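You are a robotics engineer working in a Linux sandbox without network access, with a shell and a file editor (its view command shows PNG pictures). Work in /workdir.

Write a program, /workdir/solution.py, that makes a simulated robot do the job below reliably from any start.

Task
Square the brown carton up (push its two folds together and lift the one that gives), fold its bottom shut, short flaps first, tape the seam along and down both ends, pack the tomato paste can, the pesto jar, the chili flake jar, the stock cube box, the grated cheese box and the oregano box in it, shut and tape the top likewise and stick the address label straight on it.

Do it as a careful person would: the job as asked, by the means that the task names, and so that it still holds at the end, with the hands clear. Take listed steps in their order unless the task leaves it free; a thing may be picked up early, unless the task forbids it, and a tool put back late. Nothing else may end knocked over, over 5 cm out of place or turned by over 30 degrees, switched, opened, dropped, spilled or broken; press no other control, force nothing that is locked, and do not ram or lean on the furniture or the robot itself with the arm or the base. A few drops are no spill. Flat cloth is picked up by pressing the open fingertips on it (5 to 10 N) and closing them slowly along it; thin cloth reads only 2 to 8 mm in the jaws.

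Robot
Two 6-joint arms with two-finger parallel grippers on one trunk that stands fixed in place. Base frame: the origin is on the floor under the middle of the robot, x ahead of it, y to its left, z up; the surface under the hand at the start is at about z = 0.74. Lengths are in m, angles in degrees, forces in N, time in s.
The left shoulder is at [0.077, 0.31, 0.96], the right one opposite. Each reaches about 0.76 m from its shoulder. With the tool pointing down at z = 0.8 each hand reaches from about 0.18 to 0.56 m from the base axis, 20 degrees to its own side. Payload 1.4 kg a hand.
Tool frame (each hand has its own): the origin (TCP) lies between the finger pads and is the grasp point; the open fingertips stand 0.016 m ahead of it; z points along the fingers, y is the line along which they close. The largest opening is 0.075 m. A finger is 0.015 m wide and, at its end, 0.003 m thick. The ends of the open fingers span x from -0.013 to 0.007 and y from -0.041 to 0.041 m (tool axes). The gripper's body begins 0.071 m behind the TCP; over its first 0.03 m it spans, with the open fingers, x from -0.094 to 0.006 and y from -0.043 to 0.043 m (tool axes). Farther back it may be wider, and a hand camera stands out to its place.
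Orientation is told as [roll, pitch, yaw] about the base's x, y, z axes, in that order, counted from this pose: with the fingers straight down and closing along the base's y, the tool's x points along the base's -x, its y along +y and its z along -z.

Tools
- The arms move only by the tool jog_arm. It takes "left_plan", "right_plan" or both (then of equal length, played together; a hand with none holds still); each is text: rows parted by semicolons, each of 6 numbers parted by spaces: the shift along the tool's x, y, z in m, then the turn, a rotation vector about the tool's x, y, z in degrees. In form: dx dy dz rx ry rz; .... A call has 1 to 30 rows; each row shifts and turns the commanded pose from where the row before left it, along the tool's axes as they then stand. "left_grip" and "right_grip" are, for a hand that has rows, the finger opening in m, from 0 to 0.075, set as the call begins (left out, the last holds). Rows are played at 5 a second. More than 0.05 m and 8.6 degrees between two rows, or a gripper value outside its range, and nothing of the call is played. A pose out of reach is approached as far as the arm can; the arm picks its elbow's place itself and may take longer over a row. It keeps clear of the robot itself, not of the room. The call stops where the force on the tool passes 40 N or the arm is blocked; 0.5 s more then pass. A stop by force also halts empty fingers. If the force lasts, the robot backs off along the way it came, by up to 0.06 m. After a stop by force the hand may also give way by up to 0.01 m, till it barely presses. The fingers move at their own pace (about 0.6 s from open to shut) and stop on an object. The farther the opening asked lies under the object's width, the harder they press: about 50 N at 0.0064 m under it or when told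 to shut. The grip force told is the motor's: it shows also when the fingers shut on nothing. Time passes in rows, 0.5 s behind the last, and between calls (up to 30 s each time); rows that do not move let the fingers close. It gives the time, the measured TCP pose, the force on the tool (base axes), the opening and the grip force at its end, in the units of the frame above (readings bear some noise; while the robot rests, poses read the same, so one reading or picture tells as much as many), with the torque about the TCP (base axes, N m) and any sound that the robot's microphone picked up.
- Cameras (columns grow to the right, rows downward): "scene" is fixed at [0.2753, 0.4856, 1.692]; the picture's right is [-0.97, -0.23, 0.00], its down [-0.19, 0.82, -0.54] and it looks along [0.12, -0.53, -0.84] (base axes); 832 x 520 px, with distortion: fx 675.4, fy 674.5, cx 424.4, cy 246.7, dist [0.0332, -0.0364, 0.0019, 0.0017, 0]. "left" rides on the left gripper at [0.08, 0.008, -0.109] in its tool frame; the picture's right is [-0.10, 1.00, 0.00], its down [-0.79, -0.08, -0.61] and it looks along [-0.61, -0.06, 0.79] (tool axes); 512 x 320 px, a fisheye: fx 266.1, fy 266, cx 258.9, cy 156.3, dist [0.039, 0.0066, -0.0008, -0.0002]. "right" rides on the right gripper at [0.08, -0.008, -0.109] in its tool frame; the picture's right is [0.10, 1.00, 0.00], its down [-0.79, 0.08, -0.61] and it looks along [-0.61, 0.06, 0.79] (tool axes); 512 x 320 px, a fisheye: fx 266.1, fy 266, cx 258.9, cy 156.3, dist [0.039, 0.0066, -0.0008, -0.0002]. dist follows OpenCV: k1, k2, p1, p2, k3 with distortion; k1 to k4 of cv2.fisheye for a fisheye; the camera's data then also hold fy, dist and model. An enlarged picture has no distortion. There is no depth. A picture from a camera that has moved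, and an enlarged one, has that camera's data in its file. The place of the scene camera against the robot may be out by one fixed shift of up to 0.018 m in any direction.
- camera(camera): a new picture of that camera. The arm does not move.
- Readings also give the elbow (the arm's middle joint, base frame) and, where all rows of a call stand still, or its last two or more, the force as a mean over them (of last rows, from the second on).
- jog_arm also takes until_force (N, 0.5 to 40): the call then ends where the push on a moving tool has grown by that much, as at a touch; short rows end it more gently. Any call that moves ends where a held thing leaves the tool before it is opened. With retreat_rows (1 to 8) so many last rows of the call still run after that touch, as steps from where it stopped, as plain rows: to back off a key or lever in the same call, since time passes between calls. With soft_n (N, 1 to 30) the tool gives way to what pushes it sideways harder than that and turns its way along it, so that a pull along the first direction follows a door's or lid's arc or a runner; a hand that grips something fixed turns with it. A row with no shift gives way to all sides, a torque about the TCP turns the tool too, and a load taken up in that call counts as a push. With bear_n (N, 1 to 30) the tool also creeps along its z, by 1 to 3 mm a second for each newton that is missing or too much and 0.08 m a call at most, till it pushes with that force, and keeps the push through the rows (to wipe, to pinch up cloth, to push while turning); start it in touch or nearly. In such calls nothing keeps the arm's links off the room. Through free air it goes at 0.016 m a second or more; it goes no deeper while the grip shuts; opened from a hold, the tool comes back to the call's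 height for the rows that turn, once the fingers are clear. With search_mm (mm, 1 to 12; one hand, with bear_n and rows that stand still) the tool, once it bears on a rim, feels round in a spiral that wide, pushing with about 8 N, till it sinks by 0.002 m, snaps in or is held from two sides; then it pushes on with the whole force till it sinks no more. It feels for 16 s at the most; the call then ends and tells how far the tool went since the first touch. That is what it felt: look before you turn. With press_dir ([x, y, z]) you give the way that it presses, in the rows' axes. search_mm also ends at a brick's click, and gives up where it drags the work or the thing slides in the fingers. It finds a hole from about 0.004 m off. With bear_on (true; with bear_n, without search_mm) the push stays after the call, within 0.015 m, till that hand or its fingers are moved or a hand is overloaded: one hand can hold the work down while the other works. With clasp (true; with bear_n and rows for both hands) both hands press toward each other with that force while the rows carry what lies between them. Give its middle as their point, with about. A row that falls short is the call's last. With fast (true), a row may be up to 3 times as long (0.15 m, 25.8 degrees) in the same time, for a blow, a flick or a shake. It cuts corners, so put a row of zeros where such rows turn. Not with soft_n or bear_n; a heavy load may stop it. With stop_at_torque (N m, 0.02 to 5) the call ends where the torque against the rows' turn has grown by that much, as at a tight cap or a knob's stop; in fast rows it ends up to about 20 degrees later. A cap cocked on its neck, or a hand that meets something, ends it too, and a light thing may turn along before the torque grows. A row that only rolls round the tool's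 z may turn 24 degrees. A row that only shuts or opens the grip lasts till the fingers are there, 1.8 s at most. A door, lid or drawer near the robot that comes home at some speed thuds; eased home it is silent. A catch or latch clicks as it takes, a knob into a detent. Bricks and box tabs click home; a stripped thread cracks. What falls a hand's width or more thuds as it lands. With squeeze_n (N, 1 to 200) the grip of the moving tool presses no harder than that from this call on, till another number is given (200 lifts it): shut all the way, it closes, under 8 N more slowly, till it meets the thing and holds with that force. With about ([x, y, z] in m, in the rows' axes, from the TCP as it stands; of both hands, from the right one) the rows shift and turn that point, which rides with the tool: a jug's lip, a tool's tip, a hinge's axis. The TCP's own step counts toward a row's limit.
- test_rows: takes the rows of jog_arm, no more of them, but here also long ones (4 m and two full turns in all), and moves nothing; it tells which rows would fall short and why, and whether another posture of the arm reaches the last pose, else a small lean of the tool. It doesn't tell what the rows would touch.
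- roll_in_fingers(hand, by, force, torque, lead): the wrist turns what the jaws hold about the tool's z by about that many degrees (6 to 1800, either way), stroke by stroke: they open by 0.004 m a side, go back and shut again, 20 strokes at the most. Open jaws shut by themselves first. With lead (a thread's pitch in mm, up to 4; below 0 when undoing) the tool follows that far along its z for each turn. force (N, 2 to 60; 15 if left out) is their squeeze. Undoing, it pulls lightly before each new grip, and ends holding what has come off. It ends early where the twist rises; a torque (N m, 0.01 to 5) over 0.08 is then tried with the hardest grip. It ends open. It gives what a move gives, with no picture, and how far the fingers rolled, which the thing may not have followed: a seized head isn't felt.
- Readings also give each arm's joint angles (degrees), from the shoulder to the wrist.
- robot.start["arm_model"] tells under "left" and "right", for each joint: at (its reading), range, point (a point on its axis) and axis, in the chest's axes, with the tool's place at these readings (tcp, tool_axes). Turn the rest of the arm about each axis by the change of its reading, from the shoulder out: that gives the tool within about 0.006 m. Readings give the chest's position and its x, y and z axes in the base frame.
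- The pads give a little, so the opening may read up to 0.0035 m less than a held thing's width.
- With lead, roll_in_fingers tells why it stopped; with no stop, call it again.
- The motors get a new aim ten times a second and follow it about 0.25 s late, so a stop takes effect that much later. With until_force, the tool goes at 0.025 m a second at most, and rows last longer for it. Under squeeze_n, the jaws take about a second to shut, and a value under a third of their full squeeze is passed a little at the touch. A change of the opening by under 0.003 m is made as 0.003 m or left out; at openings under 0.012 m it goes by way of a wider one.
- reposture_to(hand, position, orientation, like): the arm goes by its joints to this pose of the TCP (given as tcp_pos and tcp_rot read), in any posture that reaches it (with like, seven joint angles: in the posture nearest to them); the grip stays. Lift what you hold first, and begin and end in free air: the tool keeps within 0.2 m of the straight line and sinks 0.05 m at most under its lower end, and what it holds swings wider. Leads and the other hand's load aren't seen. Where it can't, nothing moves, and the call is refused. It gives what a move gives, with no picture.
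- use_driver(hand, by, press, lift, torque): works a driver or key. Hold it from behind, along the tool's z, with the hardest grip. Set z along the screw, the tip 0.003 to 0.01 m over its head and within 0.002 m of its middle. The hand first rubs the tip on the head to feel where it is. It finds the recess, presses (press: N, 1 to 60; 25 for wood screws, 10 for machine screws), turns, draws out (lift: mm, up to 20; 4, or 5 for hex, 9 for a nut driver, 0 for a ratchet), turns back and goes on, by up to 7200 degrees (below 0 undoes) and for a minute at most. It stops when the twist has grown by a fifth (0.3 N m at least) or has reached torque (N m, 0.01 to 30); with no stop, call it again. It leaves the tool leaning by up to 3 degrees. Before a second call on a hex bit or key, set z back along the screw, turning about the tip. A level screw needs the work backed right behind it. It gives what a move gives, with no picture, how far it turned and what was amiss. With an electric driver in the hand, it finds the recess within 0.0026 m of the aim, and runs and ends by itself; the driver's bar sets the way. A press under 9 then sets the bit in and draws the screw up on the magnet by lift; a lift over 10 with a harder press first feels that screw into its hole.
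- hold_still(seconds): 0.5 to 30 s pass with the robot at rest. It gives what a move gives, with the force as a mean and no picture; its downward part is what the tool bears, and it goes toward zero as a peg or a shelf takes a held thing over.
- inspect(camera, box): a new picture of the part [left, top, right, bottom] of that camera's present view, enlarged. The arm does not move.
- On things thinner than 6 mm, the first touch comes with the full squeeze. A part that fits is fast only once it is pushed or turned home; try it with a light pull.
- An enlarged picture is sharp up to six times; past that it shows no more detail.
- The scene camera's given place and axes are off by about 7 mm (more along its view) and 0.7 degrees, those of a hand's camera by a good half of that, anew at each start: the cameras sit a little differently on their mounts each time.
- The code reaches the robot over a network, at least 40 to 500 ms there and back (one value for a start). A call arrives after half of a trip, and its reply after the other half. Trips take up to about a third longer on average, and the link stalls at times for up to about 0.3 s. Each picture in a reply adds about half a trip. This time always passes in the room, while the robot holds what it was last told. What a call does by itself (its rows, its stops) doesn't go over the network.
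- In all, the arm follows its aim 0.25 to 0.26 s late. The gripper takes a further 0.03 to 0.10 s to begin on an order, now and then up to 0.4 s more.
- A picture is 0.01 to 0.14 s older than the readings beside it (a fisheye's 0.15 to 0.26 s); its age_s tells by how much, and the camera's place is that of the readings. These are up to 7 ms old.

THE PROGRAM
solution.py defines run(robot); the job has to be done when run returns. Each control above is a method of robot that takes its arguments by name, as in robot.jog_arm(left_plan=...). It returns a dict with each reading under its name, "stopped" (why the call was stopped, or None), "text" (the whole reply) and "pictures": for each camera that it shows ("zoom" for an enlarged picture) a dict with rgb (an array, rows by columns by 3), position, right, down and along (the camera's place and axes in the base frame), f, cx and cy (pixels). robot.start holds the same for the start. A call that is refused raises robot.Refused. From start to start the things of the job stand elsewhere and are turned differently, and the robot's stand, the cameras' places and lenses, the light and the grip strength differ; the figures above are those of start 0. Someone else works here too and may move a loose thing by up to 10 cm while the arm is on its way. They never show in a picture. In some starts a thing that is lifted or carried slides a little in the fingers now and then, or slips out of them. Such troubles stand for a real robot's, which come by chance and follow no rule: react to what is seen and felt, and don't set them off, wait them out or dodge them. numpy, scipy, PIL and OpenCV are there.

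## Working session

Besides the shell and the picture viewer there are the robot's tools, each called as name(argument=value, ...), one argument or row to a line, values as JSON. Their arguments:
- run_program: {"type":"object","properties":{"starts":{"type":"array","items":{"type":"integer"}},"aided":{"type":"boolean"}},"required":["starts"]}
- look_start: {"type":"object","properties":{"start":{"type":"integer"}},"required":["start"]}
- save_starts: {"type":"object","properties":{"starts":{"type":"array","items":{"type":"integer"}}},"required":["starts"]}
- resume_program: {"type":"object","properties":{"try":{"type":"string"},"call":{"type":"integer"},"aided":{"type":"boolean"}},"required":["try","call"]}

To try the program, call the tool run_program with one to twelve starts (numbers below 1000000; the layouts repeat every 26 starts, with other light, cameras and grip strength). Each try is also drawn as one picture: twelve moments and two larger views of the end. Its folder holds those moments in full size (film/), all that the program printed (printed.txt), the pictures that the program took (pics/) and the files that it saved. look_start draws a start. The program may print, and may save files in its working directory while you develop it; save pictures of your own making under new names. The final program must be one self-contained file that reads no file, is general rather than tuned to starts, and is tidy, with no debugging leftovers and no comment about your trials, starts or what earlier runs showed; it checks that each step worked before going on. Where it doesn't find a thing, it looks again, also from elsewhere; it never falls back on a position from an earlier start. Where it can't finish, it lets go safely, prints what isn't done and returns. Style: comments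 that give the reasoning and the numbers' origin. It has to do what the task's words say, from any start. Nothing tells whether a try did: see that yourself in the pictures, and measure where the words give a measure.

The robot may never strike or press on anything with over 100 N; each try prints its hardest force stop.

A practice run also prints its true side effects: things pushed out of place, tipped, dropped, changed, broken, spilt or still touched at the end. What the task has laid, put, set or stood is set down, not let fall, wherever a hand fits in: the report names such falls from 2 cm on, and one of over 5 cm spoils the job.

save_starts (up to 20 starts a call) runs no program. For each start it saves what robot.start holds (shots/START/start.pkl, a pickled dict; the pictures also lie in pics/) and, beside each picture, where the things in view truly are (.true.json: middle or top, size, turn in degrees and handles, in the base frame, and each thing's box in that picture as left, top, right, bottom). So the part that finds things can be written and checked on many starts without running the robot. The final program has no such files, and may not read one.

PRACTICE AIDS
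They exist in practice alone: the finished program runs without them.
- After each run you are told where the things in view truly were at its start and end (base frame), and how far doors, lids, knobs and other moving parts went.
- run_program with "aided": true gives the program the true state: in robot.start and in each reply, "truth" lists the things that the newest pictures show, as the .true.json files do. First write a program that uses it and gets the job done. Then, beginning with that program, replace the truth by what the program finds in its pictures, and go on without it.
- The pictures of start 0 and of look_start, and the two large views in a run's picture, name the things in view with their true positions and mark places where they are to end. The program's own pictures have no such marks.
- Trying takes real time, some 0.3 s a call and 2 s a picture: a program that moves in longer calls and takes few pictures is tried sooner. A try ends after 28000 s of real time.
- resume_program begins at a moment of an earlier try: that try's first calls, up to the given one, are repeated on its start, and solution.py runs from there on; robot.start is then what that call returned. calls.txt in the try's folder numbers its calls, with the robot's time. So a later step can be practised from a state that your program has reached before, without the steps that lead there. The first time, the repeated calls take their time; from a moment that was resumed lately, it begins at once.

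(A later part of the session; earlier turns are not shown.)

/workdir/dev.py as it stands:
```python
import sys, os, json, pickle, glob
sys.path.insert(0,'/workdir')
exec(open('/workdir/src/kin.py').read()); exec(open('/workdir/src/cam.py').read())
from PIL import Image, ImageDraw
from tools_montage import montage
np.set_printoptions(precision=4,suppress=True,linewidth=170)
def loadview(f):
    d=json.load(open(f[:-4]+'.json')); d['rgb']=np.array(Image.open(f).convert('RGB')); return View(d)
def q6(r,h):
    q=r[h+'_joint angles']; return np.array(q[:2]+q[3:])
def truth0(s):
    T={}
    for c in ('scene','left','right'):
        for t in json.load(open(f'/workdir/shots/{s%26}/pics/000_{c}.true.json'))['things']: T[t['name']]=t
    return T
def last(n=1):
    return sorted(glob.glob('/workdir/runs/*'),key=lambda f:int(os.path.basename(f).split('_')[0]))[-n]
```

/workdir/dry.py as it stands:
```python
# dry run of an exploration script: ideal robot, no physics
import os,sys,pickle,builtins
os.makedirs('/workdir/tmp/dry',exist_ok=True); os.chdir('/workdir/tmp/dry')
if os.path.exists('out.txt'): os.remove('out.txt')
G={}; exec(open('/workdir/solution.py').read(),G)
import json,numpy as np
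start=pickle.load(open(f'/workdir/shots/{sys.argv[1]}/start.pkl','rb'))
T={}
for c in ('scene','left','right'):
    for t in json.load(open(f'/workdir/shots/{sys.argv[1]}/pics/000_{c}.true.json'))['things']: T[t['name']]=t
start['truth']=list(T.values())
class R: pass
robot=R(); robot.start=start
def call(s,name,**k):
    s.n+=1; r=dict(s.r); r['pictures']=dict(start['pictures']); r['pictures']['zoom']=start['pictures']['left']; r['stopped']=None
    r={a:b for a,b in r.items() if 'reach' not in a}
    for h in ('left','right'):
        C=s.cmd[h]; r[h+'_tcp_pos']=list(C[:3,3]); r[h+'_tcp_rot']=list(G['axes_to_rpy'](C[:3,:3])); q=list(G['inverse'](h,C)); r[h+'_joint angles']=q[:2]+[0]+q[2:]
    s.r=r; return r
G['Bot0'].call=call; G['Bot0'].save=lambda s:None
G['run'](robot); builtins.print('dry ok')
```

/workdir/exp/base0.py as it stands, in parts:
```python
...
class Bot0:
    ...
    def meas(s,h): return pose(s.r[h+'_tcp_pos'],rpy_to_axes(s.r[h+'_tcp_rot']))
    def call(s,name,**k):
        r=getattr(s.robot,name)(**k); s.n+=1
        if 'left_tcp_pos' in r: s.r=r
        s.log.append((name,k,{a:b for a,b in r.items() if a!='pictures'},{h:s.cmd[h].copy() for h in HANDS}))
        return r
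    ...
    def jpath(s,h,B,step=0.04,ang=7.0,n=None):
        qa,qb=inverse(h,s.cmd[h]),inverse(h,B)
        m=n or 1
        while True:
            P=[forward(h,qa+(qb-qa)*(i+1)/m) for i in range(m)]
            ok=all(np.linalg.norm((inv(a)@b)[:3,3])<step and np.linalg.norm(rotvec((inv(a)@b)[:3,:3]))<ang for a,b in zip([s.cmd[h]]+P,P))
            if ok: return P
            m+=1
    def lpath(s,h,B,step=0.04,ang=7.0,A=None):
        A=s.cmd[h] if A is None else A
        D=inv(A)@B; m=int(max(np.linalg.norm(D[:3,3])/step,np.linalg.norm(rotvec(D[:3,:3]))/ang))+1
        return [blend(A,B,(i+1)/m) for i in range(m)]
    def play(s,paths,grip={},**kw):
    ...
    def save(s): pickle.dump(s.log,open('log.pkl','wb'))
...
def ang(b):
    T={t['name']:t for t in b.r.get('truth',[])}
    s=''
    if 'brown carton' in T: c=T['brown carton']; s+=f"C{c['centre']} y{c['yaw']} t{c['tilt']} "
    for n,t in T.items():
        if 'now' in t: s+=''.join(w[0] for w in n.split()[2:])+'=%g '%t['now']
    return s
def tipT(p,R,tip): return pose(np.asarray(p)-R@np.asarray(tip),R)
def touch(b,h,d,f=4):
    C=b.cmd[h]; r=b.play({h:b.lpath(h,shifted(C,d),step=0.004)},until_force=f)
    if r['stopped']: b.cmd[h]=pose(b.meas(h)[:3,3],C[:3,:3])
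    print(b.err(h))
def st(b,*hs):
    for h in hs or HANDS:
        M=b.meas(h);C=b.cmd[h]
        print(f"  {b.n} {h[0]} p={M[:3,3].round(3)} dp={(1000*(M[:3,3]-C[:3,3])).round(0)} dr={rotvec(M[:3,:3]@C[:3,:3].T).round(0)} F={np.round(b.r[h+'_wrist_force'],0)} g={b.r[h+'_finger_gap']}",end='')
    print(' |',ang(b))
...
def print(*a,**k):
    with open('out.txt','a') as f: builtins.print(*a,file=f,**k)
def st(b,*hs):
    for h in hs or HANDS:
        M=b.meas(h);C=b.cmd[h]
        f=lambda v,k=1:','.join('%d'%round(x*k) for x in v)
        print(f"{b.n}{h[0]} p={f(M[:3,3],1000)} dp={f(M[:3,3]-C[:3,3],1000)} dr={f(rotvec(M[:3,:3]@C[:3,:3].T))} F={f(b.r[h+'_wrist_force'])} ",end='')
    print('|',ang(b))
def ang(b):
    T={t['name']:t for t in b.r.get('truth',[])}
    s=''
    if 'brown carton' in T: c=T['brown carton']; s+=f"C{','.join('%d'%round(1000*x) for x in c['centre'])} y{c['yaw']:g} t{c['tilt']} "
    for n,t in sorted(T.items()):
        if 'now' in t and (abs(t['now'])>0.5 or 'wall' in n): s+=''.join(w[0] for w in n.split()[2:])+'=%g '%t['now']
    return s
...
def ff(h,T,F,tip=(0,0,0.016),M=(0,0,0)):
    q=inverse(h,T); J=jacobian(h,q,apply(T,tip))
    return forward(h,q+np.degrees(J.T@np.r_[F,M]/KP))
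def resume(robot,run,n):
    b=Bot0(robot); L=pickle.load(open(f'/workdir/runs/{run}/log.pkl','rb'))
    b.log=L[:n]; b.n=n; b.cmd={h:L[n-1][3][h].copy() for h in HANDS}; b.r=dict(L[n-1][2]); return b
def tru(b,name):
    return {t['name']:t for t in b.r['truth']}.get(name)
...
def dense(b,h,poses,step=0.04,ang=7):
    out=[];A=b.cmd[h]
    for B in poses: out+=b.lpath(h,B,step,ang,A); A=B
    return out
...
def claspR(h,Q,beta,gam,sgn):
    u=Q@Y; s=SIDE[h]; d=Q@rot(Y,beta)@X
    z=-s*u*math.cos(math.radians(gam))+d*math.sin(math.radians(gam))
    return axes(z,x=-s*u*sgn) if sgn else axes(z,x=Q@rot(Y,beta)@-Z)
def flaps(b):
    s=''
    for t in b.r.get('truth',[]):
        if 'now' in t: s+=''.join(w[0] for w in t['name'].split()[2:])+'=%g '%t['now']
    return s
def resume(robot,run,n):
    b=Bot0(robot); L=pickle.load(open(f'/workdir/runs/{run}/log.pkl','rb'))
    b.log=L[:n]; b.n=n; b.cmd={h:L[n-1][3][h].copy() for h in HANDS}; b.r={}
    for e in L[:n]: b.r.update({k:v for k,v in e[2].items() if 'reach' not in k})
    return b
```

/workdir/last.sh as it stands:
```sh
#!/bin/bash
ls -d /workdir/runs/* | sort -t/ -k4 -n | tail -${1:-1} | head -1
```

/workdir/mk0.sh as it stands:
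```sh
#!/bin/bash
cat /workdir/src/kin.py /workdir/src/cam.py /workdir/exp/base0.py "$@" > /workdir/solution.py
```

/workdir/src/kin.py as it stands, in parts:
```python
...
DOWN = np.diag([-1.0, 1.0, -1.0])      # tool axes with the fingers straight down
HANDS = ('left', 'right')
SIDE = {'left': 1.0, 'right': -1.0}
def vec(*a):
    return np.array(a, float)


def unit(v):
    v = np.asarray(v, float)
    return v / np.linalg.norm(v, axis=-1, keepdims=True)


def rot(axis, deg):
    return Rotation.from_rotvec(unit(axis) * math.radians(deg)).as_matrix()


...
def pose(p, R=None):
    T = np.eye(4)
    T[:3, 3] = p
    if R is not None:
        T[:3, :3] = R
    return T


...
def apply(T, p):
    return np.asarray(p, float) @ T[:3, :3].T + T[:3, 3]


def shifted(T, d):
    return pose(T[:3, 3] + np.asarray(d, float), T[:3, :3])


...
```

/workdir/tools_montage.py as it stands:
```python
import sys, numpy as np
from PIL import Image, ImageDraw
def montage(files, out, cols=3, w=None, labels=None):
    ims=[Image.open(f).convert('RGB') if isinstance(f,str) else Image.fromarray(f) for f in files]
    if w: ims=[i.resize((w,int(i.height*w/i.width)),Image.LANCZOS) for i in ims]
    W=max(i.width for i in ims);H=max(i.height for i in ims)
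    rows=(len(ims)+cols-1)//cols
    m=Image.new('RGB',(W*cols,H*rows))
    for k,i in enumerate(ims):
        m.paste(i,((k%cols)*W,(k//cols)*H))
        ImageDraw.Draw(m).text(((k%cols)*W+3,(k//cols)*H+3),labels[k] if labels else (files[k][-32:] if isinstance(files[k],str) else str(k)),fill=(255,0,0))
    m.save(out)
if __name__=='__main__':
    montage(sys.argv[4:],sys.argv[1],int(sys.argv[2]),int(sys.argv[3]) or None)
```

```bash
cd /workdir; cat > exp/steps0.py <<'EOF'
L,R='left','right'
def wallang(b):
    T={t['name']:t for t in b.r['truth']}
    for n in ('left wall','right wall'):
        if 'brown carton '+n in T: return T['brown carton '+n]['now']
    return 180-T['brown carton back wall']['now']
def open_carton(b):
    c=tru(b,'brown carton'); Q=rot(Z,c['yaw']+90); c0=vec(*c['centre'][:2],0.74); u=Q@Y; v=Q@X
    RL=Q@rot(X,-20)@DOWN; RR=Q@rot(X,10)@DOWN
    tl=vec(0,-0.003,0.016); tr=vec(0,-0.0375,0.016); tip={L:tl,R:tr}
    T={L:tipT(c0+0.128*u,RL,tl),R:tipT(c0-0.298*u,RR,tr)}
    b.play({h:b.jpath(h,shifted(T[h],[0,0,0.14])) for h in HANDS},grip={L:0.0,R:0.075})
    b.play({h:b.lpath(h,shifted(T[h],[0,0,0.02])) for h in HANDS})
    for h in HANDS:
        touch(b,h,[0,0,-0.05],8); T[h]=b.cmd[h].copy()
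    for hl,hr in ((2.5,9),(1,8),(3.5,8),(2,7),(3,11),(1,10)):
        print('trial',hl,hr)
        B={L:shifted(T[L],Z*hl/1000),R:shifted(T[R],Z*hr/1000)}
        b.play({h:[B[h]] for h in HANDS})
        A={L:shifted(B[L],-0.009*u),R:shifted(B[R],0.009*u)}
        b.play({h:[ff(h,A[h],-SIDE[h]*u*F,tip[h]) for F in (0,0,3,7)] for h in HANDS})
        b.play({R:[ff(R,shifted(A[R],[0,0,dz]),u*7,tr) for dz in (0.005,0.01,0.015)]})
        for F in (12,16,20,23):
            b.play({L:[ff(L,A[L],-u*F,tl)],R:[ff(R,shifted(A[R],[0,0,0.015]),u*F,tr)]}); print(F,ang(b))
            if wallang(b)>3: break
        if wallang(b)>3: break
        b.play({h:[ff(h,A[h],-SIDE[h]*u*F,tip[h]) for F in (22,15,8,0)]+[B[h]] for h in HANDS})
    A={L:pose(b.meas(L)[:3,3],RL),R:pose(b.meas(R)[:3,3],RR)}
    a0=math.radians(wallang(b))
    def arc(a): 
        a=math.radians(a)
        return u*0.17*(math.cos(a0)-math.cos(a))+Z*0.17*(math.sin(a)-math.sin(a0))
    def go(a,F):
        sh=-u*max(0,min(a-30,60))*0.0008
        RL=Q@rot(X,-20-max(0,min(a-50,70))*0.5)@DOWN
        d=unit(u*(0.24+0.17*math.cos(math.radians(a)))-Z*0.17*math.sin(math.radians(a)))
        return ff(L,tipT(apply(A[L],tl)+sh,RL,tl),-u*F,tl),ff(R,shifted(A[R],arc(a)+sh),d*F,tr)
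    P=[go(a,F) for a,F in ((12,12),(18,9),(25,7),(30,6),(35,6),(40,5),(45,5),(50,5),(55,5),(60,5),(65,5),(70,5),(75,5),(80,5),(85,5))]
    b.play({L:[p[0] for p in P],R:[p[1] for p in P]}); st(b)
def overbend(b):
    c=tru(b,'brown carton'); Q=rot(Z,c['yaw']+90); u=Q@Y
    ti=vec(0,0.039,0.016); P0=apply(b.meas(R),ti)
    RR=lambda t:Q@rot(X,t)@DOWN
    P0[2]=0.74+0.17+0.013
    b.play({R:[ff(R,tipT(P0,RR(10),ti),3*u-F*Z,ti) for F in (0,3,6,8)]}); st(b)
    b.play({L:dense(b,L,[shifted(b.cmd[L],0.05*u+0.02*Z),shifted(b.cmd[L],0.10*u+0.12*Z)])})
    b.play({L:b.jpath(L,pose([0.35,0.33,1.0],DOWN))})
    def go(a,F):
        r=math.radians(a); return ff(R,tipT(P0+0.17*(-math.cos(r)*u+(math.sin(r)-1)*Z),RR(max(0,10-(a-90)*0.4)),ti),F,ti)
    b.play({R:[go(a,(3*u-8*Z)*max(0,(130-a)/40)-4*Z*min(1,(a-90)/40)) for a in range(95,141,5)]}); st(b,R)
    b.play({R:[shifted(go(a,0*Z),Z*0.003) for a in range(135,90,-5)]})
    b.play({R:dense(b,R,[shifted(b.cmd[R],0.04*Z)])})
    b.play({R:b.jpath(R,pose([0.44,-0.36,1.0],rot(Y,-30)@DOWN))})
    b.call('camera',camera='scene'); st(b,R)
def standup(b,F0=8):
    c=tru(b,'brown carton'); phi0=c['yaw']+90; Q=rot(Z,phi0); u=Q@Y
    C0=vec(*c['centre'][:2],0.828)-0.012*u; C1=vec(0.43,-0.06,0.74+0.085+0.0505); phi1=-7
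    tip={L:vec(0.005,0,0.016),R:vec(0.005,0,0.016)}
    def P(h,C,phi,turn,out,F):
        Q=rot(Z,phi); u=Q@Y
        Rm=claspR(h,Q,17+turn,42,1)
        return ff(h,tipT(C+SIDE[h]*u*(0.1235+out),Rm,tip[h]),-SIDE[h]*u*F+Z*F*0.07,tip[h])
    def S():
        T={t['name']:t for t in b.r['truth']}; w=T.get('brown carton right wall') or T.get('brown carton left wall')
        print(b.n,b.r['left_wrist_force'],b.r['right_wrist_force'],w['now'],w['centre'],w['axis'])
    b.play({h:b.jpath(h,shifted(P(h,C0,phi0,0,0.04,0),0.07*Z)) for h in HANDS},grip={L:0.075,R:0.075})
    b.play({h:dense(b,h,[P(h,C0,phi0,0,0.02,0)],0.02) for h in HANDS})
    b.play({h:[P(h,C0,phi0,0,o,F) for o,F in ((0.012,0),(0.006,0),(0,0),(0,3),(0,6),(0,F0))] for h in HANDS}); S()
    n=5
    b.play({h:[P(h,C0+Z*0.09*(i+1)/n,phi0,0,0,F0) for i in range(n)] for h in HANDS}); S()
    n=20
    for k in range(10):
        b.play({h:[P(h,C0+0.09*Z+(C1-C0-0.06*Z)*(i+1)/n,phi0+(phi1-phi0)*(i+1)/n,90*(i+1)/n,0,F0) for i in range(2*k,2*k+2)] for h in HANDS}); S()
    n=5
    b.play({h:[P(h,C1+Z*0.03*(1-(i+1)/n),phi1,90,0,F0) for i in range(n)] for h in HANDS}); S()
    b.play({h:[P(h,C1,phi1,90,o,F) for o,F in ((0,4),(0,0),(0.015,0),(0.03,0))] for h in HANDS}); S()
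    b.play({h:b.jpath(h,pose([0.4,-0.06+SIDE[h]*0.26,1.03],rot(Y,-35)@DOWN)) for h in HANDS})
    b.call('camera',camera='scene'); print(flaps(b))
EOF
cat > exp/e15.py <<'EOF'
def run(robot):
    b=Bot0(robot)
    try: open_carton(b); overbend(b); standup(b,10)
    finally: b.save()
EOF
./mk0.sh exp/steps0.py exp/e15.py
```

```text
(no output)
```

run_program(
  starts=[37],
  aided=true,
)

```text
start 37: the program ran to its end; ended at 58 s after 35 calls; force stops 0; side effects: none; picture: runs/027_start37/film.png
truly, at the start (base frame, m): brown carton middle [0.457, -0.085, 0.742], turned -96.0 degrees; tomato paste can middle [0.416, 0.256, 0.78], turned -90.0 degrees; brown carton inside top [0.413, -0.08, 0.828], turned -96.0 degrees; pesto jar middle [0.513, 0.265, 0.782], turned -85.0 degrees; chili flake jar middle [0.611, 0.273, 0.784], turned -80.0 degrees; stock cube box middle [0.425, 0.156, 0.764], turned -86.0 degrees; grated cheese box middle [0.522, 0.165, 0.778], turned -81.0 degrees; oregano box middle [0.62, 0.174, 0.774], turned -87.0 degrees; address label middle [0.625, -0.458, 0.815], turned -74.0 degrees; brown carton front bottom flap middle [0.364, -0.074, 0.742], turned to 0.0 degrees (shut 90.0, open 0.0); brown carton left bottom flap middle [0.371, -0.04, 0.749], turned to 0.0 degrees (shut 90.0, open 0.0); brown carton back bottom flap middle [0.345, -0.243, 0.752], turned to 0.0 degrees (shut 90.0, open 0.0); brown carton left wall middle [0.461, -0.05, 0.749], turned to 2.0 degrees (shut 90.0, open 0.0); brown carton back wall middle [0.438, -0.254, 0.752], turned to 178.0 degrees (shut 90.0, open 0.0); brown carton left top flap middle [0.55, -0.06, 0.749], turned to 0.0 degrees (shut 90.0, open 0.0); brown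 carton front top flap middle [0.55, -0.095, 0.742], turned to 0.0 degrees (shut 90.0, open 0.0)
truly, at the end (base frame, m): brown carton middle [0.399, -0.109, 0.742], turned -99.0 degrees; tomato paste can middle [0.416, 0.256, 0.78], turned -90.0 degrees; brown carton inside top [0.355, -0.103, 0.828], turned -99.0 degrees; pesto jar middle [0.513, 0.265, 0.782], turned -85.0 degrees; chili flake jar middle [0.611, 0.273, 0.784], turned -80.0 degrees; stock cube box middle [0.425, 0.156, 0.764], turned -86.0 degrees; grated cheese box middle [0.522, 0.165, 0.778], turned -81.0 degrees; oregano box middle [0.62, 0.174, 0.774], turned -87.0 degrees; address label middle [0.625, -0.458, 0.815], turned -74.0 degrees; brown carton back wall middle [0.391, -0.167, 0.905], turned to 110.1 degrees (shut 90.0, open 0.0); brown carton back top flap middle [0.483, -0.181, 0.904], turned to 1.4 degrees (shut 90.0, open 0.0); brown carton right wall middle [0.377, -0.259, 0.823], turned to 69.9 degrees (shut 90.0, open 0.0); brown carton right top flap middle [0.466, -0.272, 0.823], turned to -0.7 degrees (shut 90.0, open 0.0); brown carton back bottom flap middle [0.298, -0.153, 0.905], turned to 0.1 degrees (shut 90.0, open 0.0); brown carton right bottom flap middle [0.288, -0.245, 0.823], turned to -0.0 degrees (shut 90.0, open 0.0); brown carton left bottom flap middle [0.324, -0.004, 0.824], turned to -0.0 degrees (shut 90.0, open 0.0)
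truly, parts that move: brown carton front bottom flap turns from 90 (shut) to 0 (open) degrees: 0 at the start, 0 to 0.6 on the way, 0.6 at the end; brown carton left bottom flap turns from 90 (shut) to 0 (open) degrees: 0 at the start, 0 to 0 on the way, -0 at the end; brown carton back bottom flap turns from 90 (shut) to 0 (open) degrees: 0 at the start, 0 to 0.1 on the way, 0.1 at the end; brown carton left wall turns from 90 (shut) to 0 (open) degrees: 2 at the start, 2 to 135 on the way, 100.3 at the end; brown carton back wall turns from 90 (shut) to 0 (open) degrees: 178 at the start, 45 to 178 on the way, 110.1 at the end; brown carton left top flap turns from 90 (shut) to 0 (open) degrees: 0 at the start, -0.8 to 0.9 on the way, -0.8 at the end; brown carton front top flap turns from 90 (shut) to 0 (open) degrees: 0 at the start, 0 to 0 on the way, 0 at the end; brown carton back top flap turns from 90 (shut) to 0 (open) degrees: 0 at the start, 0 to 3.6 on the way, 1.4 at the end
```

```bash
cd /workdir; d=$(./last.sh); cat $d/out.txt | cut -c1-150 | sed 's/array//g'
```

```text
STOP stopped in row 7 (left hand): the force on the tool changed by as much []
3 t=6.8 left p=[0.4706 0.0501 0.7594] dp=[0. 0. 0.] dr=[-0.3  0.  -0. ] dq=[-0.1  0.  -0.  -0.1 -0.3 -0.1] F=[-2.8, 1.9, 1.1] gap=0.0
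STOP stopped in row 8 (right hand): the force on the tool changed by as muc []
4 t=9.0 right p=[ 0.4288 -0.348   0.7629] dp=[0. 0. 0.] dr=[-0.5  0.1 -0.2] dq=[ 0.1 -0.   0.2 -0.3  0.5  0.4] F=[2.8, -1.0, 2.9] gap=0.075
trial 2.5 9
12 C459,-83,744 y-97 t1 bw=175 lw=5 
9l p=469,-12,763 dp=1,5,-5 dr=1,0,0 F=7,-2,-4 9r p=446,-213,939 dp=0,-4,-3 dr=-2,0,0 F=3,-1,1 | C456,-139,743 y-96 t1 bw=86.9 lw=93.1 
10l p=469,-12,762 dp=0,5,-6 dr=1,0,0 F=2,-1,-1 10r p=450,-210,934 dp=-3,3,7 dr=0,0,0 F=-1,0,13 | C455,-139,743 y-96 t0 bw=84.8 fbf=0.6 lw=95.2 
13r p=462,-90,882 dp=-1,-6,7 dr=-1,0,0 F=-2,-6,12 | C457,-131,742 y-95 t0 bw=45 fbf=0.6 lw=135 
17r p=443,-357,998 dp=3,3,-2 dr=0,0,0 F=2,1,2 | C457,-131,742 y-95 t0 bw=110.1 
20 [-1.9, 15.0, 1.4] [2.5, -11.4, 31.4] 80.5 [0.445, -0.266, 0.827] [-1.0, 0.09, 0.0]
21 [3.4, 4.8, -2.4] [-0.1, -4.4, -3.1] 100.8 [0.428, -0.259, 0.866] [-0.98, 0.15, 0.12]
22 [-2.5, 5.2, 1.1] [0.4, -4.5, -3.3] 101.7 [0.416, -0.251, 0.869] [-0.95, 0.16, 0.28]
23 [3.0, 1.4, -2.1] [0.7, -3.9, -3.4] 105.6 [0.39, -0.236, 0.829] [-0.98, 0.18, 0.02]
24 [2.1, 3.3, -0.4] [-1.8, -3.5, 0.3] 107.1 [0.389, -0.234, 0.828] [-0.96, 0.27, 0.0]
25 [0.3, 2.1, -1.4] [-3.8, 0.3, -0.2] 108.1 [0.39, -0.23, 0.828] [-0.96, 0.27, 0.0]
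26 [-2.9, 3.3, 0.4] [-3.4, -3.3, -0.7] 109.4 [0.391, -0.227, 0.828] [-0.96, 0.26, 0.0]
27 [-1.3, 2.5, -1.6] [-2.9, -2.5, 0.6] 110.0 [0.392, -0.224, 0.827] [-0.97, 0.25, 0.0]
28 [4.4, 2.5, -1.5] [-2.8, -2.5, -0.2] 107.1 [0.39, -0.22, 0.827] [-0.98, 0.21, 0.0]
29 [-3.5, 3.4, -0.2] [-2.5, -2.5, -0.8] 105.1 [0.387, -0.214, 0.827] [-0.98, 0.18, 0.0]
30 [-3.8, 0.3, 0.6] [-4.5, 0.1, 1.4] 103.7 [0.387, -0.209, 0.827] [-0.99, 0.14, 0.0]
31 [-5.0, 1.8, 1.3] [-0.5, -2.5, 2.3] 106.9 [0.387, -0.205, 0.826] [-0.99, 0.14, 0.0]
32 [1.2, 14.9, 13.8] [0.9, -7.2, 10.0] 108.4 [0.393, -0.204, 0.828] [-0.99, 0.14, 0.06]
33 [-4.7, -0.4, 0.7] [0.6, 2.2, 16.6] 100.3 [0.392, -0.216, 0.831] [-0.99, 0.14, 0.07]
bw=110.1 btf=1.4 rw=69.9 rtf=-0.7 bbf=0.1 rbf=-0 lbf=-0 
```

```bash
cd /workdir; python3 - <<'EOF'
s=open('exp/steps0.py').read()
s=s.replace("C0=vec(*c['centre'][:2],0.828)-0.012*u;","th=math.radians(wallang(b)); C0=vec(*c['centre'][:2],0.743)+0.085*(Z*math.sin(th)-u*math.cos(th));")
s=s.replace("b.play({h:b.jpath(h,shifted(P(h,C0,phi0,0,0.04,0),0.07*Z)) for h in HANDS},grip={L:0.075,R:0.075})\n    b.play({h:dense(b,h,[P(h,C0,phi0,0,0.02,0)],0.02) for h in HANDS})",
"b.play({h:b.jpath(h,shifted(P(h,C0,phi0,0,0.06,0),0.07*Z)) for h in HANDS},grip={L:0.075,R:0.075})\n    b.play({h:dense(b,h,[P(h,C0,phi0,0,0.04,0),P(h,C0,phi0,0,0.02,0)],0.02) for h in HANDS})")
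open('exp/steps0.py','w').write(s)
EOF
cat > exp/e15.py <<'EOF'
def run(robot):
    b=resume(robot,'027_start37',13)
    try:
        c=tru(b,'brown carton'); Q=rot(Z,c['yaw']+90); u=Q@Y
        b.call('hold_still',seconds=10); st(b,R)
        C=b.cmd[R]
        def go(a):
            r=math.radians(a); r0=math.radians(140)
            return shifted(C,0.17*((math.cos(r0)-math.cos(r))*u+(math.sin(r)-math.sin(r0))*Z)+0.003*Z)
        b.play({R:[go(a) for a in range(135,90,-5)]})
        b.play({R:dense(b,R,[shifted(b.cmd[R],0.04*Z)])}); st(b,R)
        b.play({R:b.jpath(R,pose([0.44,-0.36,1.0],rot(Y,-30)@DOWN))})
        b.call('camera',camera='scene'); st(b,R)
        standup(b,10)
    finally: b.save()
EOF
./mk0.sh exp/steps0.py exp/e15.py
```

```text
(no output)
```

resume_program(
  try="runs/027_start37",
  call=13,
  aided=true,
)

```text
start 37: the program crashed; ended at 38 s after 2 calls; force stops 0; side effects: none; picture: runs/028_start37/film.png
truly, at the start (base frame, m): brown carton middle [0.457, -0.085, 0.742], turned -96.0 degrees; tomato paste can middle [0.416, 0.256, 0.78], turned -90.0 degrees; brown carton inside top [0.413, -0.08, 0.828], turned -96.0 degrees; pesto jar middle [0.513, 0.265, 0.782], turned -85.0 degrees; chili flake jar middle [0.611, 0.273, 0.784], turned -80.0 degrees; stock cube box middle [0.425, 0.156, 0.764], turned -86.0 degrees; grated cheese box middle [0.522, 0.165, 0.778], turned -81.0 degrees; oregano box middle [0.62, 0.174, 0.774], turned -87.0 degrees; address label middle [0.625, -0.458, 0.815], turned -74.0 degrees; brown carton front bottom flap middle [0.364, -0.074, 0.742], turned to 0.0 degrees (shut 90.0, open 0.0); brown carton left bottom flap middle [0.371, -0.04, 0.749], turned to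 0.0 degrees (shut 90.0, open 0.0); brown carton back bottom flap middle [0.345, -0.243, 0.752], turned to 0.0 degrees (shut 90.0, open 0.0); brown carton left wall middle [0.461, -0.05, 0.749], turned to 2.0 degrees (shut 90.0, open 0.0); brown carton back wall middle [0.438, -0.254, 0.752], turned to 178.0 degrees (shut 90.0, open 0.0); brown carton left top flap middle [0.55, -0.06, 0.749], turned to 0.0 degrees (shut 90.0, open 0.0); brown carton front top flap middle [0.55, -0.095, 0.742], turned to 0.0 degrees (shut 90.0, open 0.0)
truly, at the end (base frame, m): brown carton middle [0.457, -0.13, 0.742], turned -95.0 degrees; tomato paste can middle [0.416, 0.256, 0.78], turned -90.0 degrees; brown carton inside top [0.412, -0.127, 0.828], turned -95.0 degrees; pesto jar middle [0.513, 0.265, 0.782], turned -85.0 degrees; chili flake jar middle [0.611, 0.273, 0.784], turned -80.0 degrees; stock cube box middle [0.425, 0.156, 0.764], turned -86.0 degrees; grated cheese box middle [0.522, 0.165, 0.778], turned -81.0 degrees; oregano box middle [0.62, 0.174, 0.774], turned -87.0 degrees; address label middle [0.625, -0.458, 0.815], turned -74.0 degrees; brown carton back wall middle [0.458, -0.117, 0.915], turned to 85.7 degrees (shut 90.0, open 0.0); brown carton right wall middle [0.447, -0.245, 0.829], turned to 94.3 degrees (shut 90.0, open 0.0); brown carton back top flap middle [0.551, -0.125, 0.915], turned to 0.0 degrees (shut 90.0, open 0.0); brown carton back bottom flap middle [0.364, -0.109, 0.915], turned to 0.0 degrees (shut 90.0, open 0.0); brown carton right top flap middle [0.536, -0.253, 0.828], turned to 0.0 degrees (shut 90.0, open 0.0); brown carton right bottom flap middle [0.357, -0.238, 0.828], turned to 0.0 degrees (shut 90.0, open 0.0); brown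 carton left wall middle [0.468, -0.002, 0.828], turned to 94.3 degrees (shut 90.0, open 0.0)
truly, parts that move: brown carton front bottom flap turns from 90 (shut) to 0 (open) degrees: 0 at the start, 0 to 0.6 on the way, 0.6 at the end; brown carton left bottom flap turns from 90 (shut) to 0 (open) degrees: 0 at the start, 0 to 0 on the way, 0 at the end; brown carton back bottom flap turns from 90 (shut) to 0 (open) degrees: 0 at the start, 0 to 0 on the way, 0 at the end; brown carton left wall turns from 90 (shut) to 0 (open) degrees: 2 at the start, 2 to 135 on the way, 94.3 at the end; brown carton back wall turns from 90 (shut) to 0 (open) degrees: 178 at the start, 45 to 178 on the way, 85.7 at the end; brown carton left top flap turns from 90 (shut) to 0 (open) degrees: 0 at the start, 0 to 0 on the way, -0 at the end; brown carton front top flap turns from 90 (shut) to 0 (open) degrees: 0 at the start, 0 to 0 on the way, 0 at the end; brown carton back top flap turns from 90 (shut) to 0 (open) degrees: 0 at the start, 0 to 0 on the way, 0 at the end
Traceback (most recent call last):
  File "solution.py", line 470, in run
    b.play({R:dense(b,R,[shifted(b.cmd[R],0.04*Z)])}); st(b,R)
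    ~~~~~~^^^^^^^^^^^^^^^^^^^^^^^^^^^^^^^^^^^^^^^^^^^
  File "solution.py", line 256, in play
    assert q is not None and min((q-Q_LOW).min(),(Q_HIGH-q).min())>0,(h,i,len(p),q,T)
           ^^^^^^^^^^^^^^^^^^^^^^^^^^^^^^^^^^^^^^^^^^^^^^^^^^^^^^^^^
AssertionError: ('right', 1, 2, array([12.8581, 44.0188, 43.8301, 91.9827, 91.0646, 18.8558]), array([[-0.9945,  0.1046,  0.007 ,  0.4525],
       [ 0.1044,  0.9944, -0.0175, -0.199 ],
       [-0.0088, -0.0166, -0.9998,  0.9782],
       [ 0.    ,  0.    ,  0.    ,  1.    ]]))
```

```bash
cd /workdir; d=$(./last.sh); cat $d/out.txt | cut -c1-150 | sed 's/array//g'
```

```text
14r p=461,-89,882 dp=-1,-5,7 dr=-1,0,0 F=-1,-5,14 | C457,-130,742 y-95 t0 bw=45 fbf=0.6 lw=135 
```

```bash
cd /workdir; sed -i 's/b.play({R:dense(b,R,\[shifted(b.cmd\[R\],0.04\*Z)\])})/b.play({R:dense(b,R,[pose(b.cmd[R][:3,3]+0.04*Z,rot(Y,-15)@DOWN)])})/' exp/e15.py exp/steps0.py; ./mk0.sh exp/steps0.py exp/e15.py;  python3 dry.py 11
```

```text
dry ok
```

resume_program(
  try="runs/027_start37",
  call=13,
  aided=true,
)

```text
start 37: the program ran to its end; ended at 69 s after 23 calls; force stops 0; side effects: none; picture: runs/029_start37/film.png
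truly, at the start (base frame, m): brown carton middle [0.457, -0.085, 0.742], turned -96.0 degrees; tomato paste can middle [0.416, 0.256, 0.78], turned -90.0 degrees; brown carton inside top [0.413, -0.08, 0.828], turned -96.0 degrees; pesto jar middle [0.513, 0.265, 0.782], turned -85.0 degrees; chili flake jar middle [0.611, 0.273, 0.784], turned -80.0 degrees; stock cube box middle [0.425, 0.156, 0.764], turned -86.0 degrees; grated cheese box middle [0.522, 0.165, 0.778], turned -81.0 degrees; oregano box middle [0.62, 0.174, 0.774], turned -87.0 degrees; address label middle [0.625, -0.458, 0.815], turned -74.0 degrees; brown carton front bottom flap middle [0.364, -0.074, 0.742], turned to 0.0 degrees (shut 90.0, open 0.0); brown carton left bottom flap middle [0.371, -0.04, 0.749], turned to 0.0 degrees (shut 90.0, open 0.0); brown carton back bottom flap middle [0.345, -0.243, 0.752], turned to 0.0 degrees (shut 90.0, open 0.0); brown carton left wall middle [0.461, -0.05, 0.749], turned to 2.0 degrees (shut 90.0, open 0.0); brown carton back wall middle [0.438, -0.254, 0.752], turned to 178.0 degrees (shut 90.0, open 0.0); brown carton left top flap middle [0.55, -0.06, 0.749], turned to 0.0 degrees (shut 90.0, open 0.0); brown carton front top flap middle [0.55, -0.095, 0.742], turned to 0.0 degrees (shut 90.0, open 0.0)
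truly, at the end (base frame, m): brown carton middle [0.449, -0.029, 0.743], turned -100.0 degrees; tomato paste can middle [0.416, 0.256, 0.78], turned -90.0 degrees; brown carton inside top [0.407, -0.021, 0.83], turned -100.0 degrees; pesto jar middle [0.513, 0.265, 0.782], turned -85.0 degrees; chili flake jar middle [0.611, 0.273, 0.784], turned -80.0 degrees; stock cube box middle [0.429, 0.157, 0.764], turned -96.0 degrees; grated cheese box middle [0.532, 0.163, 0.778], turned -77.0 degrees; oregano box middle [0.62, 0.174, 0.774], turned -87.0 degrees; address label middle [0.625, -0.458, 0.815], turned -74.0 degrees; brown carton left bottom flap middle [0.38, 0.085, 0.828], turned to 0.0 degrees (shut 90.0, open 0.0); brown carton left wall middle [0.468, 0.068, 0.827], turned to 74.4 degrees (shut 90.0, open 0.0); brown carton right wall middle [0.424, -0.171, 0.826], turned to 74.4 degrees (shut 90.0, open 0.0); brown carton right bottom flap middle [0.336, -0.155, 0.827], turned to 0.4 degrees (shut 90.0, open 0.0); brown carton right top flap middle [0.512, -0.188, 0.824], turned to -0.0 degrees (shut 90.0, open 0.0); brown carton back wall middle [0.443, -0.074, 0.91], turned to 105.6 degrees (shut 90.0, open 0.0); brown carton back bottom flap middle [0.351, -0.057, 0.912], turned to 0.0 degrees (shut 90.0, open 0.0)
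truly, parts that move: brown carton front bottom flap turns from 90 (shut) to 0 (open) degrees: 0 at the start, 0 to 0.6 on the way, 0.6 at the end; brown carton left bottom flap turns from 90 (shut) to 0 (open) degrees: 0 at the start, 0 to 0 on the way, 0 at the end; brown carton back bottom flap turns from 90 (shut) to 0 (open) degrees: 0 at the start, 0 to 0 on the way, 0 at the end; brown carton left wall turns from 90 (shut) to 0 (open) degrees: 2 at the start, 2 to 135 on the way, 74.4 at the end; brown carton back wall turns from 90 (shut) to 0 (open) degrees: 178 at the start, 45 to 178 on the way, 105.6 at the end; brown carton left top flap turns from 90 (shut) to 0 (open) degrees: 0 at the start, 0 to 0 on the way, 0 at the end; brown carton front top flap turns from 90 (shut) to 0 (open) degrees: 0 at the start, 0 to 0 on the way, 0 at the end; brown carton back top flap turns from 90 (shut) to 0 (open) degrees: 0 at the start, 0 to 0 on the way, 0 at the end
```

```bash
cd /workdir; d=$(./last.sh); cat $d/out.txt | cut -c1-150 | sed 's/array//g'
```

```text
14r p=461,-89,882 dp=-1,-5,7 dr=-1,0,0 F=-1,-5,14 | C457,-130,742 y-95 t0 bw=45 fbf=0.6 lw=135 rw=135 
16r p=454,-196,976 dp=1,3,-3 dr=0,0,0 F=6,1,1 | C457,-130,742 y-95 t0 bw=87 lw=93 rw=93 
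18r p=443,-358,998 dp=3,2,-2 dr=0,0,0 F=3,0,1 | C457,-130,742 y-95 t0 bw=87 rw=93 
21 [0.1, 8.8, -1.1] [-2.2, -8.1, 0.9] 90.6 [0.444, -0.247, 0.829] [-0.99, 0.11, 0.01]
22 [4.8, 7.8, -3.8] [-0.2, -8.1, -3.0] 89.7 [0.441, -0.245, 0.92] [-0.99, 0.12, 0.01]
23 [-1.4, 1.7, 1.1] [-2.3, 0.3, -0.6] 72.8 [0.428, -0.232, 0.918] [-0.99, 0.16, -0.05]
24 [-3.0, 2.3, -0.2] [0.4, -2.7, -2.1] 69.8 [0.451, -0.226, 0.905] [-1.0, 0.04, 0.0]
25 [3.2, 0.2, -2.6] [-0.8, -2.7, -1.9] 70.6 [0.441, -0.221, 0.906] [-1.0, 0.09, 0.0]
26 [0.1, 0.7, 1.5] [-1.0, -1.2, 0.1] 70.6 [0.446, -0.213, 0.9] [-1.0, 0.07, 0.0]
27 [-3.9, 1.5, 0.2] [-2.3, -1.2, -1.0] 70.6 [0.441, -0.208, 0.905] [-1.0, 0.09, 0.0]
28 [-3.5, 2.1, 0.0] [-1.5, -1.8, 0.3] 70.1 [0.447, -0.199, 0.89] [-1.0, 0.07, 0.0]
29 [-4.7, 1.0, 0.4] [-2.8, -1.1, 0.0] 70.1 [0.442, -0.194, 0.895] [-1.0, 0.09, 0.0]
30 [-4.2, 1.0, 1.0] [-3.3, -0.7, -0.2] 68.2 [0.438, -0.175, 0.862] [-0.99, 0.11, 0.0]
31 [-4.0, 0.8, 3.1] [-3.6, -2.2, -0.6] 67.2 [0.432, -0.171, 0.869] [-0.99, 0.13, 0.0]
32 [-2.6, 1.3, 3.0] [-4.5, 0.4, -0.1] 65.8 [0.43, -0.167, 0.878] [-0.99, 0.14, 0.0]
33 [-2.5, 2.7, 1.9] [-0.8, -1.1, 0.9] 60.5 [0.425, -0.17, 0.873] [-0.98, 0.18, 0.02]
34 [-3.6, 0.4, 0.9] [-2.3, 1.3, 1.3] 74.4 [0.424, -0.171, 0.826] [-0.98, 0.18, 0.02]
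lbf=0 lw=74.4 rw=74.4 rbf=0.4 rtf=-0 bw=105.6 bbf=0 
```

```bash
cd /workdir; cat > exp/e13.py <<'EOF'
def run(robot):
    b=resume(robot,'029_start37',22); L,R='left','right'
    phi0=-5; Q=rot(Z,phi0); u=Q@Y
    C0=vec(0.457,-0.130,0.828+0.09)+0.0044*u
    tip={L:vec(0.005,0,0.016),R:vec(0.005,0,0.016)}
    def P(h,C,turn,out,F):
        Rm=claspR(h,Q,17+turn,42,1)
        return ff(h,tipT(C+SIDE[h]*u*(0.1235+out),Rm,tip[h]),-SIDE[h]*u*F+Z*0.7,tip[h])
    def S():
        T={t['name']:t for t in b.r['truth']}; w=T.get('brown carton right wall') or T.get('brown carton left wall')
        print(b.n,b.r['left_wrist_force'],b.r['left_moment'],b.r['right_wrist_force'],b.r['right_moment'],w['now'],w['centre'],w['axis'])
        return w['now']
    t=0
    while t<90:
        n=2 if t<20 else 10
        b.play({h:[P(h,C0+u*0.05*(t+i+1)/90,t+i+1,0,10) for i in range(n)] for h in HANDS}); t+=n
        if S()<80: break
    b.call('camera',camera='scene')
    b.save()
EOF
./mk0.sh exp/e13.py; python3 dry.py 11
```

```text
dry ok
```

resume_program(
  try="runs/029_start37",
  call=22,
  aided=true,
)

```text
start 37: the program ran to its end; ended at 55 s after 5 calls; force stops 0; side effects: parcel right is still touched; parcel left is still touched; picture: runs/030_start37/film.png
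truly, at the start (base frame, m): brown carton middle [0.457, -0.085, 0.742], turned -96.0 degrees; tomato paste can middle [0.416, 0.256, 0.78], turned -90.0 degrees; brown carton inside top [0.413, -0.08, 0.828], turned -96.0 degrees; pesto jar middle [0.513, 0.265, 0.782], turned -85.0 degrees; chili flake jar middle [0.611, 0.273, 0.784], turned -80.0 degrees; stock cube box middle [0.425, 0.156, 0.764], turned -86.0 degrees; grated cheese box middle [0.522, 0.165, 0.778], turned -81.0 degrees; oregano box middle [0.62, 0.174, 0.774], turned -87.0 degrees; address label middle [0.625, -0.458, 0.815], turned -74.0 degrees; brown carton front bottom flap middle [0.364, -0.074, 0.742], turned to 0.0 degrees (shut 90.0, open 0.0); brown carton left bottom flap middle [0.371, -0.04, 0.749], turned to 0.0 degrees (shut 90.0, open 0.0); brown carton back bottom flap middle [0.345, -0.243, 0.752], turned to 0.0 degrees (shut 90.0, open 0.0); brown carton left wall middle [0.461, -0.05, 0.749], turned to 2.0 degrees (shut 90.0, open 0.0); brown carton back wall middle [0.438, -0.254, 0.752], turned to 178.0 degrees (shut 90.0, open 0.0); brown carton left top flap middle [0.55, -0.06, 0.749], turned to 0.0 degrees (shut 90.0, open 0.0); brown carton front top flap middle [0.55, -0.095, 0.742], turned to 0.0 degrees (shut 90.0, open 0.0)
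truly, at the end (base frame, m): tomato paste can middle [0.416, 0.256, 0.78], turned -90.0 degrees; pesto jar middle [0.513, 0.265, 0.782], turned -85.0 degrees; chili flake jar middle [0.611, 0.273, 0.784], turned -80.0 degrees; stock cube box middle [0.429, 0.157, 0.764], turned -96.0 degrees; grated cheese box middle [0.532, 0.163, 0.778], turned -77.0 degrees; oregano box middle [0.62, 0.174, 0.774], turned -87.0 degrees; address label middle [0.625, -0.458, 0.815], turned -74.0 degrees; brown carton right wall middle [0.433, -0.235, 0.916], turned to 70.8 degrees (shut 90.0, open 0.0); brown carton left wall middle [0.469, -0.01, 0.829], turned to 70.8 degrees (shut 90.0, open 0.0); brown carton right bottom flap middle [0.344, -0.22, 0.917], turned to 0.0 degrees (shut 90.0, open 0.0); brown carton right top flap middle [0.522, -0.249, 0.915], turned to -0.0 degrees (shut 90.0, open 0.0); brown carton left bottom flap middle [0.381, 0.004, 0.83], turned to -0.0 degrees (shut 90.0, open 0.0); brown carton left top flap middle [0.558, -0.025, 0.828], turned to 0.1 degrees (shut 90.0, open 0.0); brown carton back wall middle [0.453, -0.119, 0.959], turned to 109.3 degrees (shut 90.0, open 0.0); brown carton back bottom flap middle [0.36, -0.103, 0.96], turned to 0.0 degrees (shut 90.0, open 0.0); brown carton back top flap middle [0.545, -0.134, 0.958], turned to 0.1 degrees (shut 90.0, open 0.0)
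truly, parts that move: brown carton front bottom flap turns from 90 (shut) to 0 (open) degrees: 0 at the start, 0 to 0.6 on the way, 0.6 at the end; brown carton left bottom flap turns from 90 (shut) to 0 (open) degrees: 0 at the start, 0 to 0 on the way, -0 at the end; brown carton back bottom flap turns from 90 (shut) to 0 (open) degrees: 0 at the start, 0 to 0 on the way, 0 at the end; brown carton left wall turns from 90 (shut) to 0 (open) degrees: 2 at the start, 2 to 135 on the way, 70.8 at the end; brown carton back wall turns from 90 (shut) to 0 (open) degrees: 178 at the start, 45 to 178 on the way, 109.3 at the end; brown carton left top flap turns from 90 (shut) to 0 (open) degrees: 0 at the start, 0 to 0.1 on the way, 0.1 at the end; brown carton front top flap turns from 90 (shut) to 0 (open) degrees: 0 at the start, 0 to 0 on the way, 0 at the end; brown carton back top flap turns from 90 (shut) to 0 (open) degrees: 0 at the start, 0 to 0.1 on the way, 0.1 at the end
```

```bash
cd /workdir; d=$(./last.sh); cat $d/out.txt | cut -c1-250 | sed 's/array//g'
```

```text
23 [4.0, 6.1, -3.5] [-0.2, 0.13, 0.22] [-1.9, -6.4, -1.3] [0.14, -0.04, -0.12] 90.0 [0.44, -0.245, 0.921] [-0.99, 0.12, 0.04]
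24 [2.8, 8.2, -2.0] [-0.25, 0.04, 0.13] [-1.2, -7.1, -2.7] [0.2, -0.09, -0.08] 90.0 [0.44, -0.244, 0.921] [-0.99, 0.12, 0.08]
25 [2.2, 7.2, -4.1] [-0.22, -0.02, 0.19] [-1.4, -7.5, -1.3] [0.15, -0.11, -0.1] 90.1 [0.44, -0.242, 0.921] [-0.99, 0.12, 0.12]
26 [-0.5, 0.8, -2.4] [0.03, -0.04, 0.07] [0.2, -1.4, -1.4] [-0.05, -0.04, -0.04] 70.8 [0.433, -0.235, 0.916] [-0.99, 0.17, 0.01]
```

```bash
cd /workdir; python3 - <<'EOF'
exec(open('dev.py').read())
for s in range(26):
    T=truth0(s); c=T.get('brown carton')
    if not c: print(s,'?'); continue
    Q=rot(Z,c['yaw']+90); u=Q@Y; v=Q@X; c0=vec(*c['centre'])
    g=[(vec(*T[n]['centre'])-c0)@u-0.12-0.03 for n in ('stock cube box','grated cheese box','oregano box','tomato paste can','pesto jar','chili flake jar') if n in T]
    f=T.get('address label'); 
    r=(vec(*f['centre'])-c0) if f else None
    print(s,c['centre'][:2],c['yaw']+90,'goods gap %d'%(1000*min(g)) if g else '', 'label u,v',(int(-1000*(r@u)-290-60),int(1000*r@v)) if f else None)
EOF
```

```text
0 [0.395, -0.124] -4.0 goods gap 84 label u,v (9, 150)
1 [0.462, -0.07] 7.0 goods gap 73 label u,v (28, 115)
2 [0.483, -0.138] -13.0 goods gap 115 label u,v (-34, 207)
3 [0.511, 0.081] -9.0 goods gap 88 label u,v (-3, 165)
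4 ?
5 [0.4, -0.092] 28.0 goods gap -13 label u,v (67, -96)
6 [0.431, 0.081] 4.0 goods gap 37 label u,v (76, 103)
7 [0.451, -0.115] 5.0 goods gap 91 label u,v (40, 123)
8 [0.49, -0.107] -8.0 goods gap 76 label u,v (-1, 127)
9 [0.481, -0.006] 19.0 goods gap 29 label u,v (31, -34)
10 [0.419, 0.063] 25.0 goods gap 4 label u,v (78, -63)
11 [0.457, -0.085] -6.0 goods gap 86 label u,v (3, 206)
12 [0.463, 0.03] 25.0 goods gap 30 label u,v (50, -86)
13 [0.42, -0.121] 35.0 goods gap -26 label u,v (0, -118)
14 [0.362, -0.038] 2.0 goods gap 38 label u,v (93, 151)
15 [0.496, 0.046] 9.0 goods gap 51 label u,v (62, 57)
16 [0.509, -0.037] -11.0 goods gap 53 label u,v (-40, 188)
17 [0.493, 0.009] 8.0 goods gap 21 label u,v (55, 81)
18 [0.463, 0.039] 11.0 goods gap 47 label u,v (51, 57)
19 [0.496, 0.062] 1.0 goods gap 46 label u,v (41, 131)
20 [0.438, -0.092] 26.0 goods gap -9 label u,v (84, -27)
21 [0.427, 0.019] 4.0 goods gap 43 label u,v (46, 87)
22 ?
23 ?
24 [0.39, 0.01] 0.0 goods gap 49 label u,v (55, 113)
25 [0.39, 0.01] 0.0 goods gap 49 label u,v (55, 113)
```

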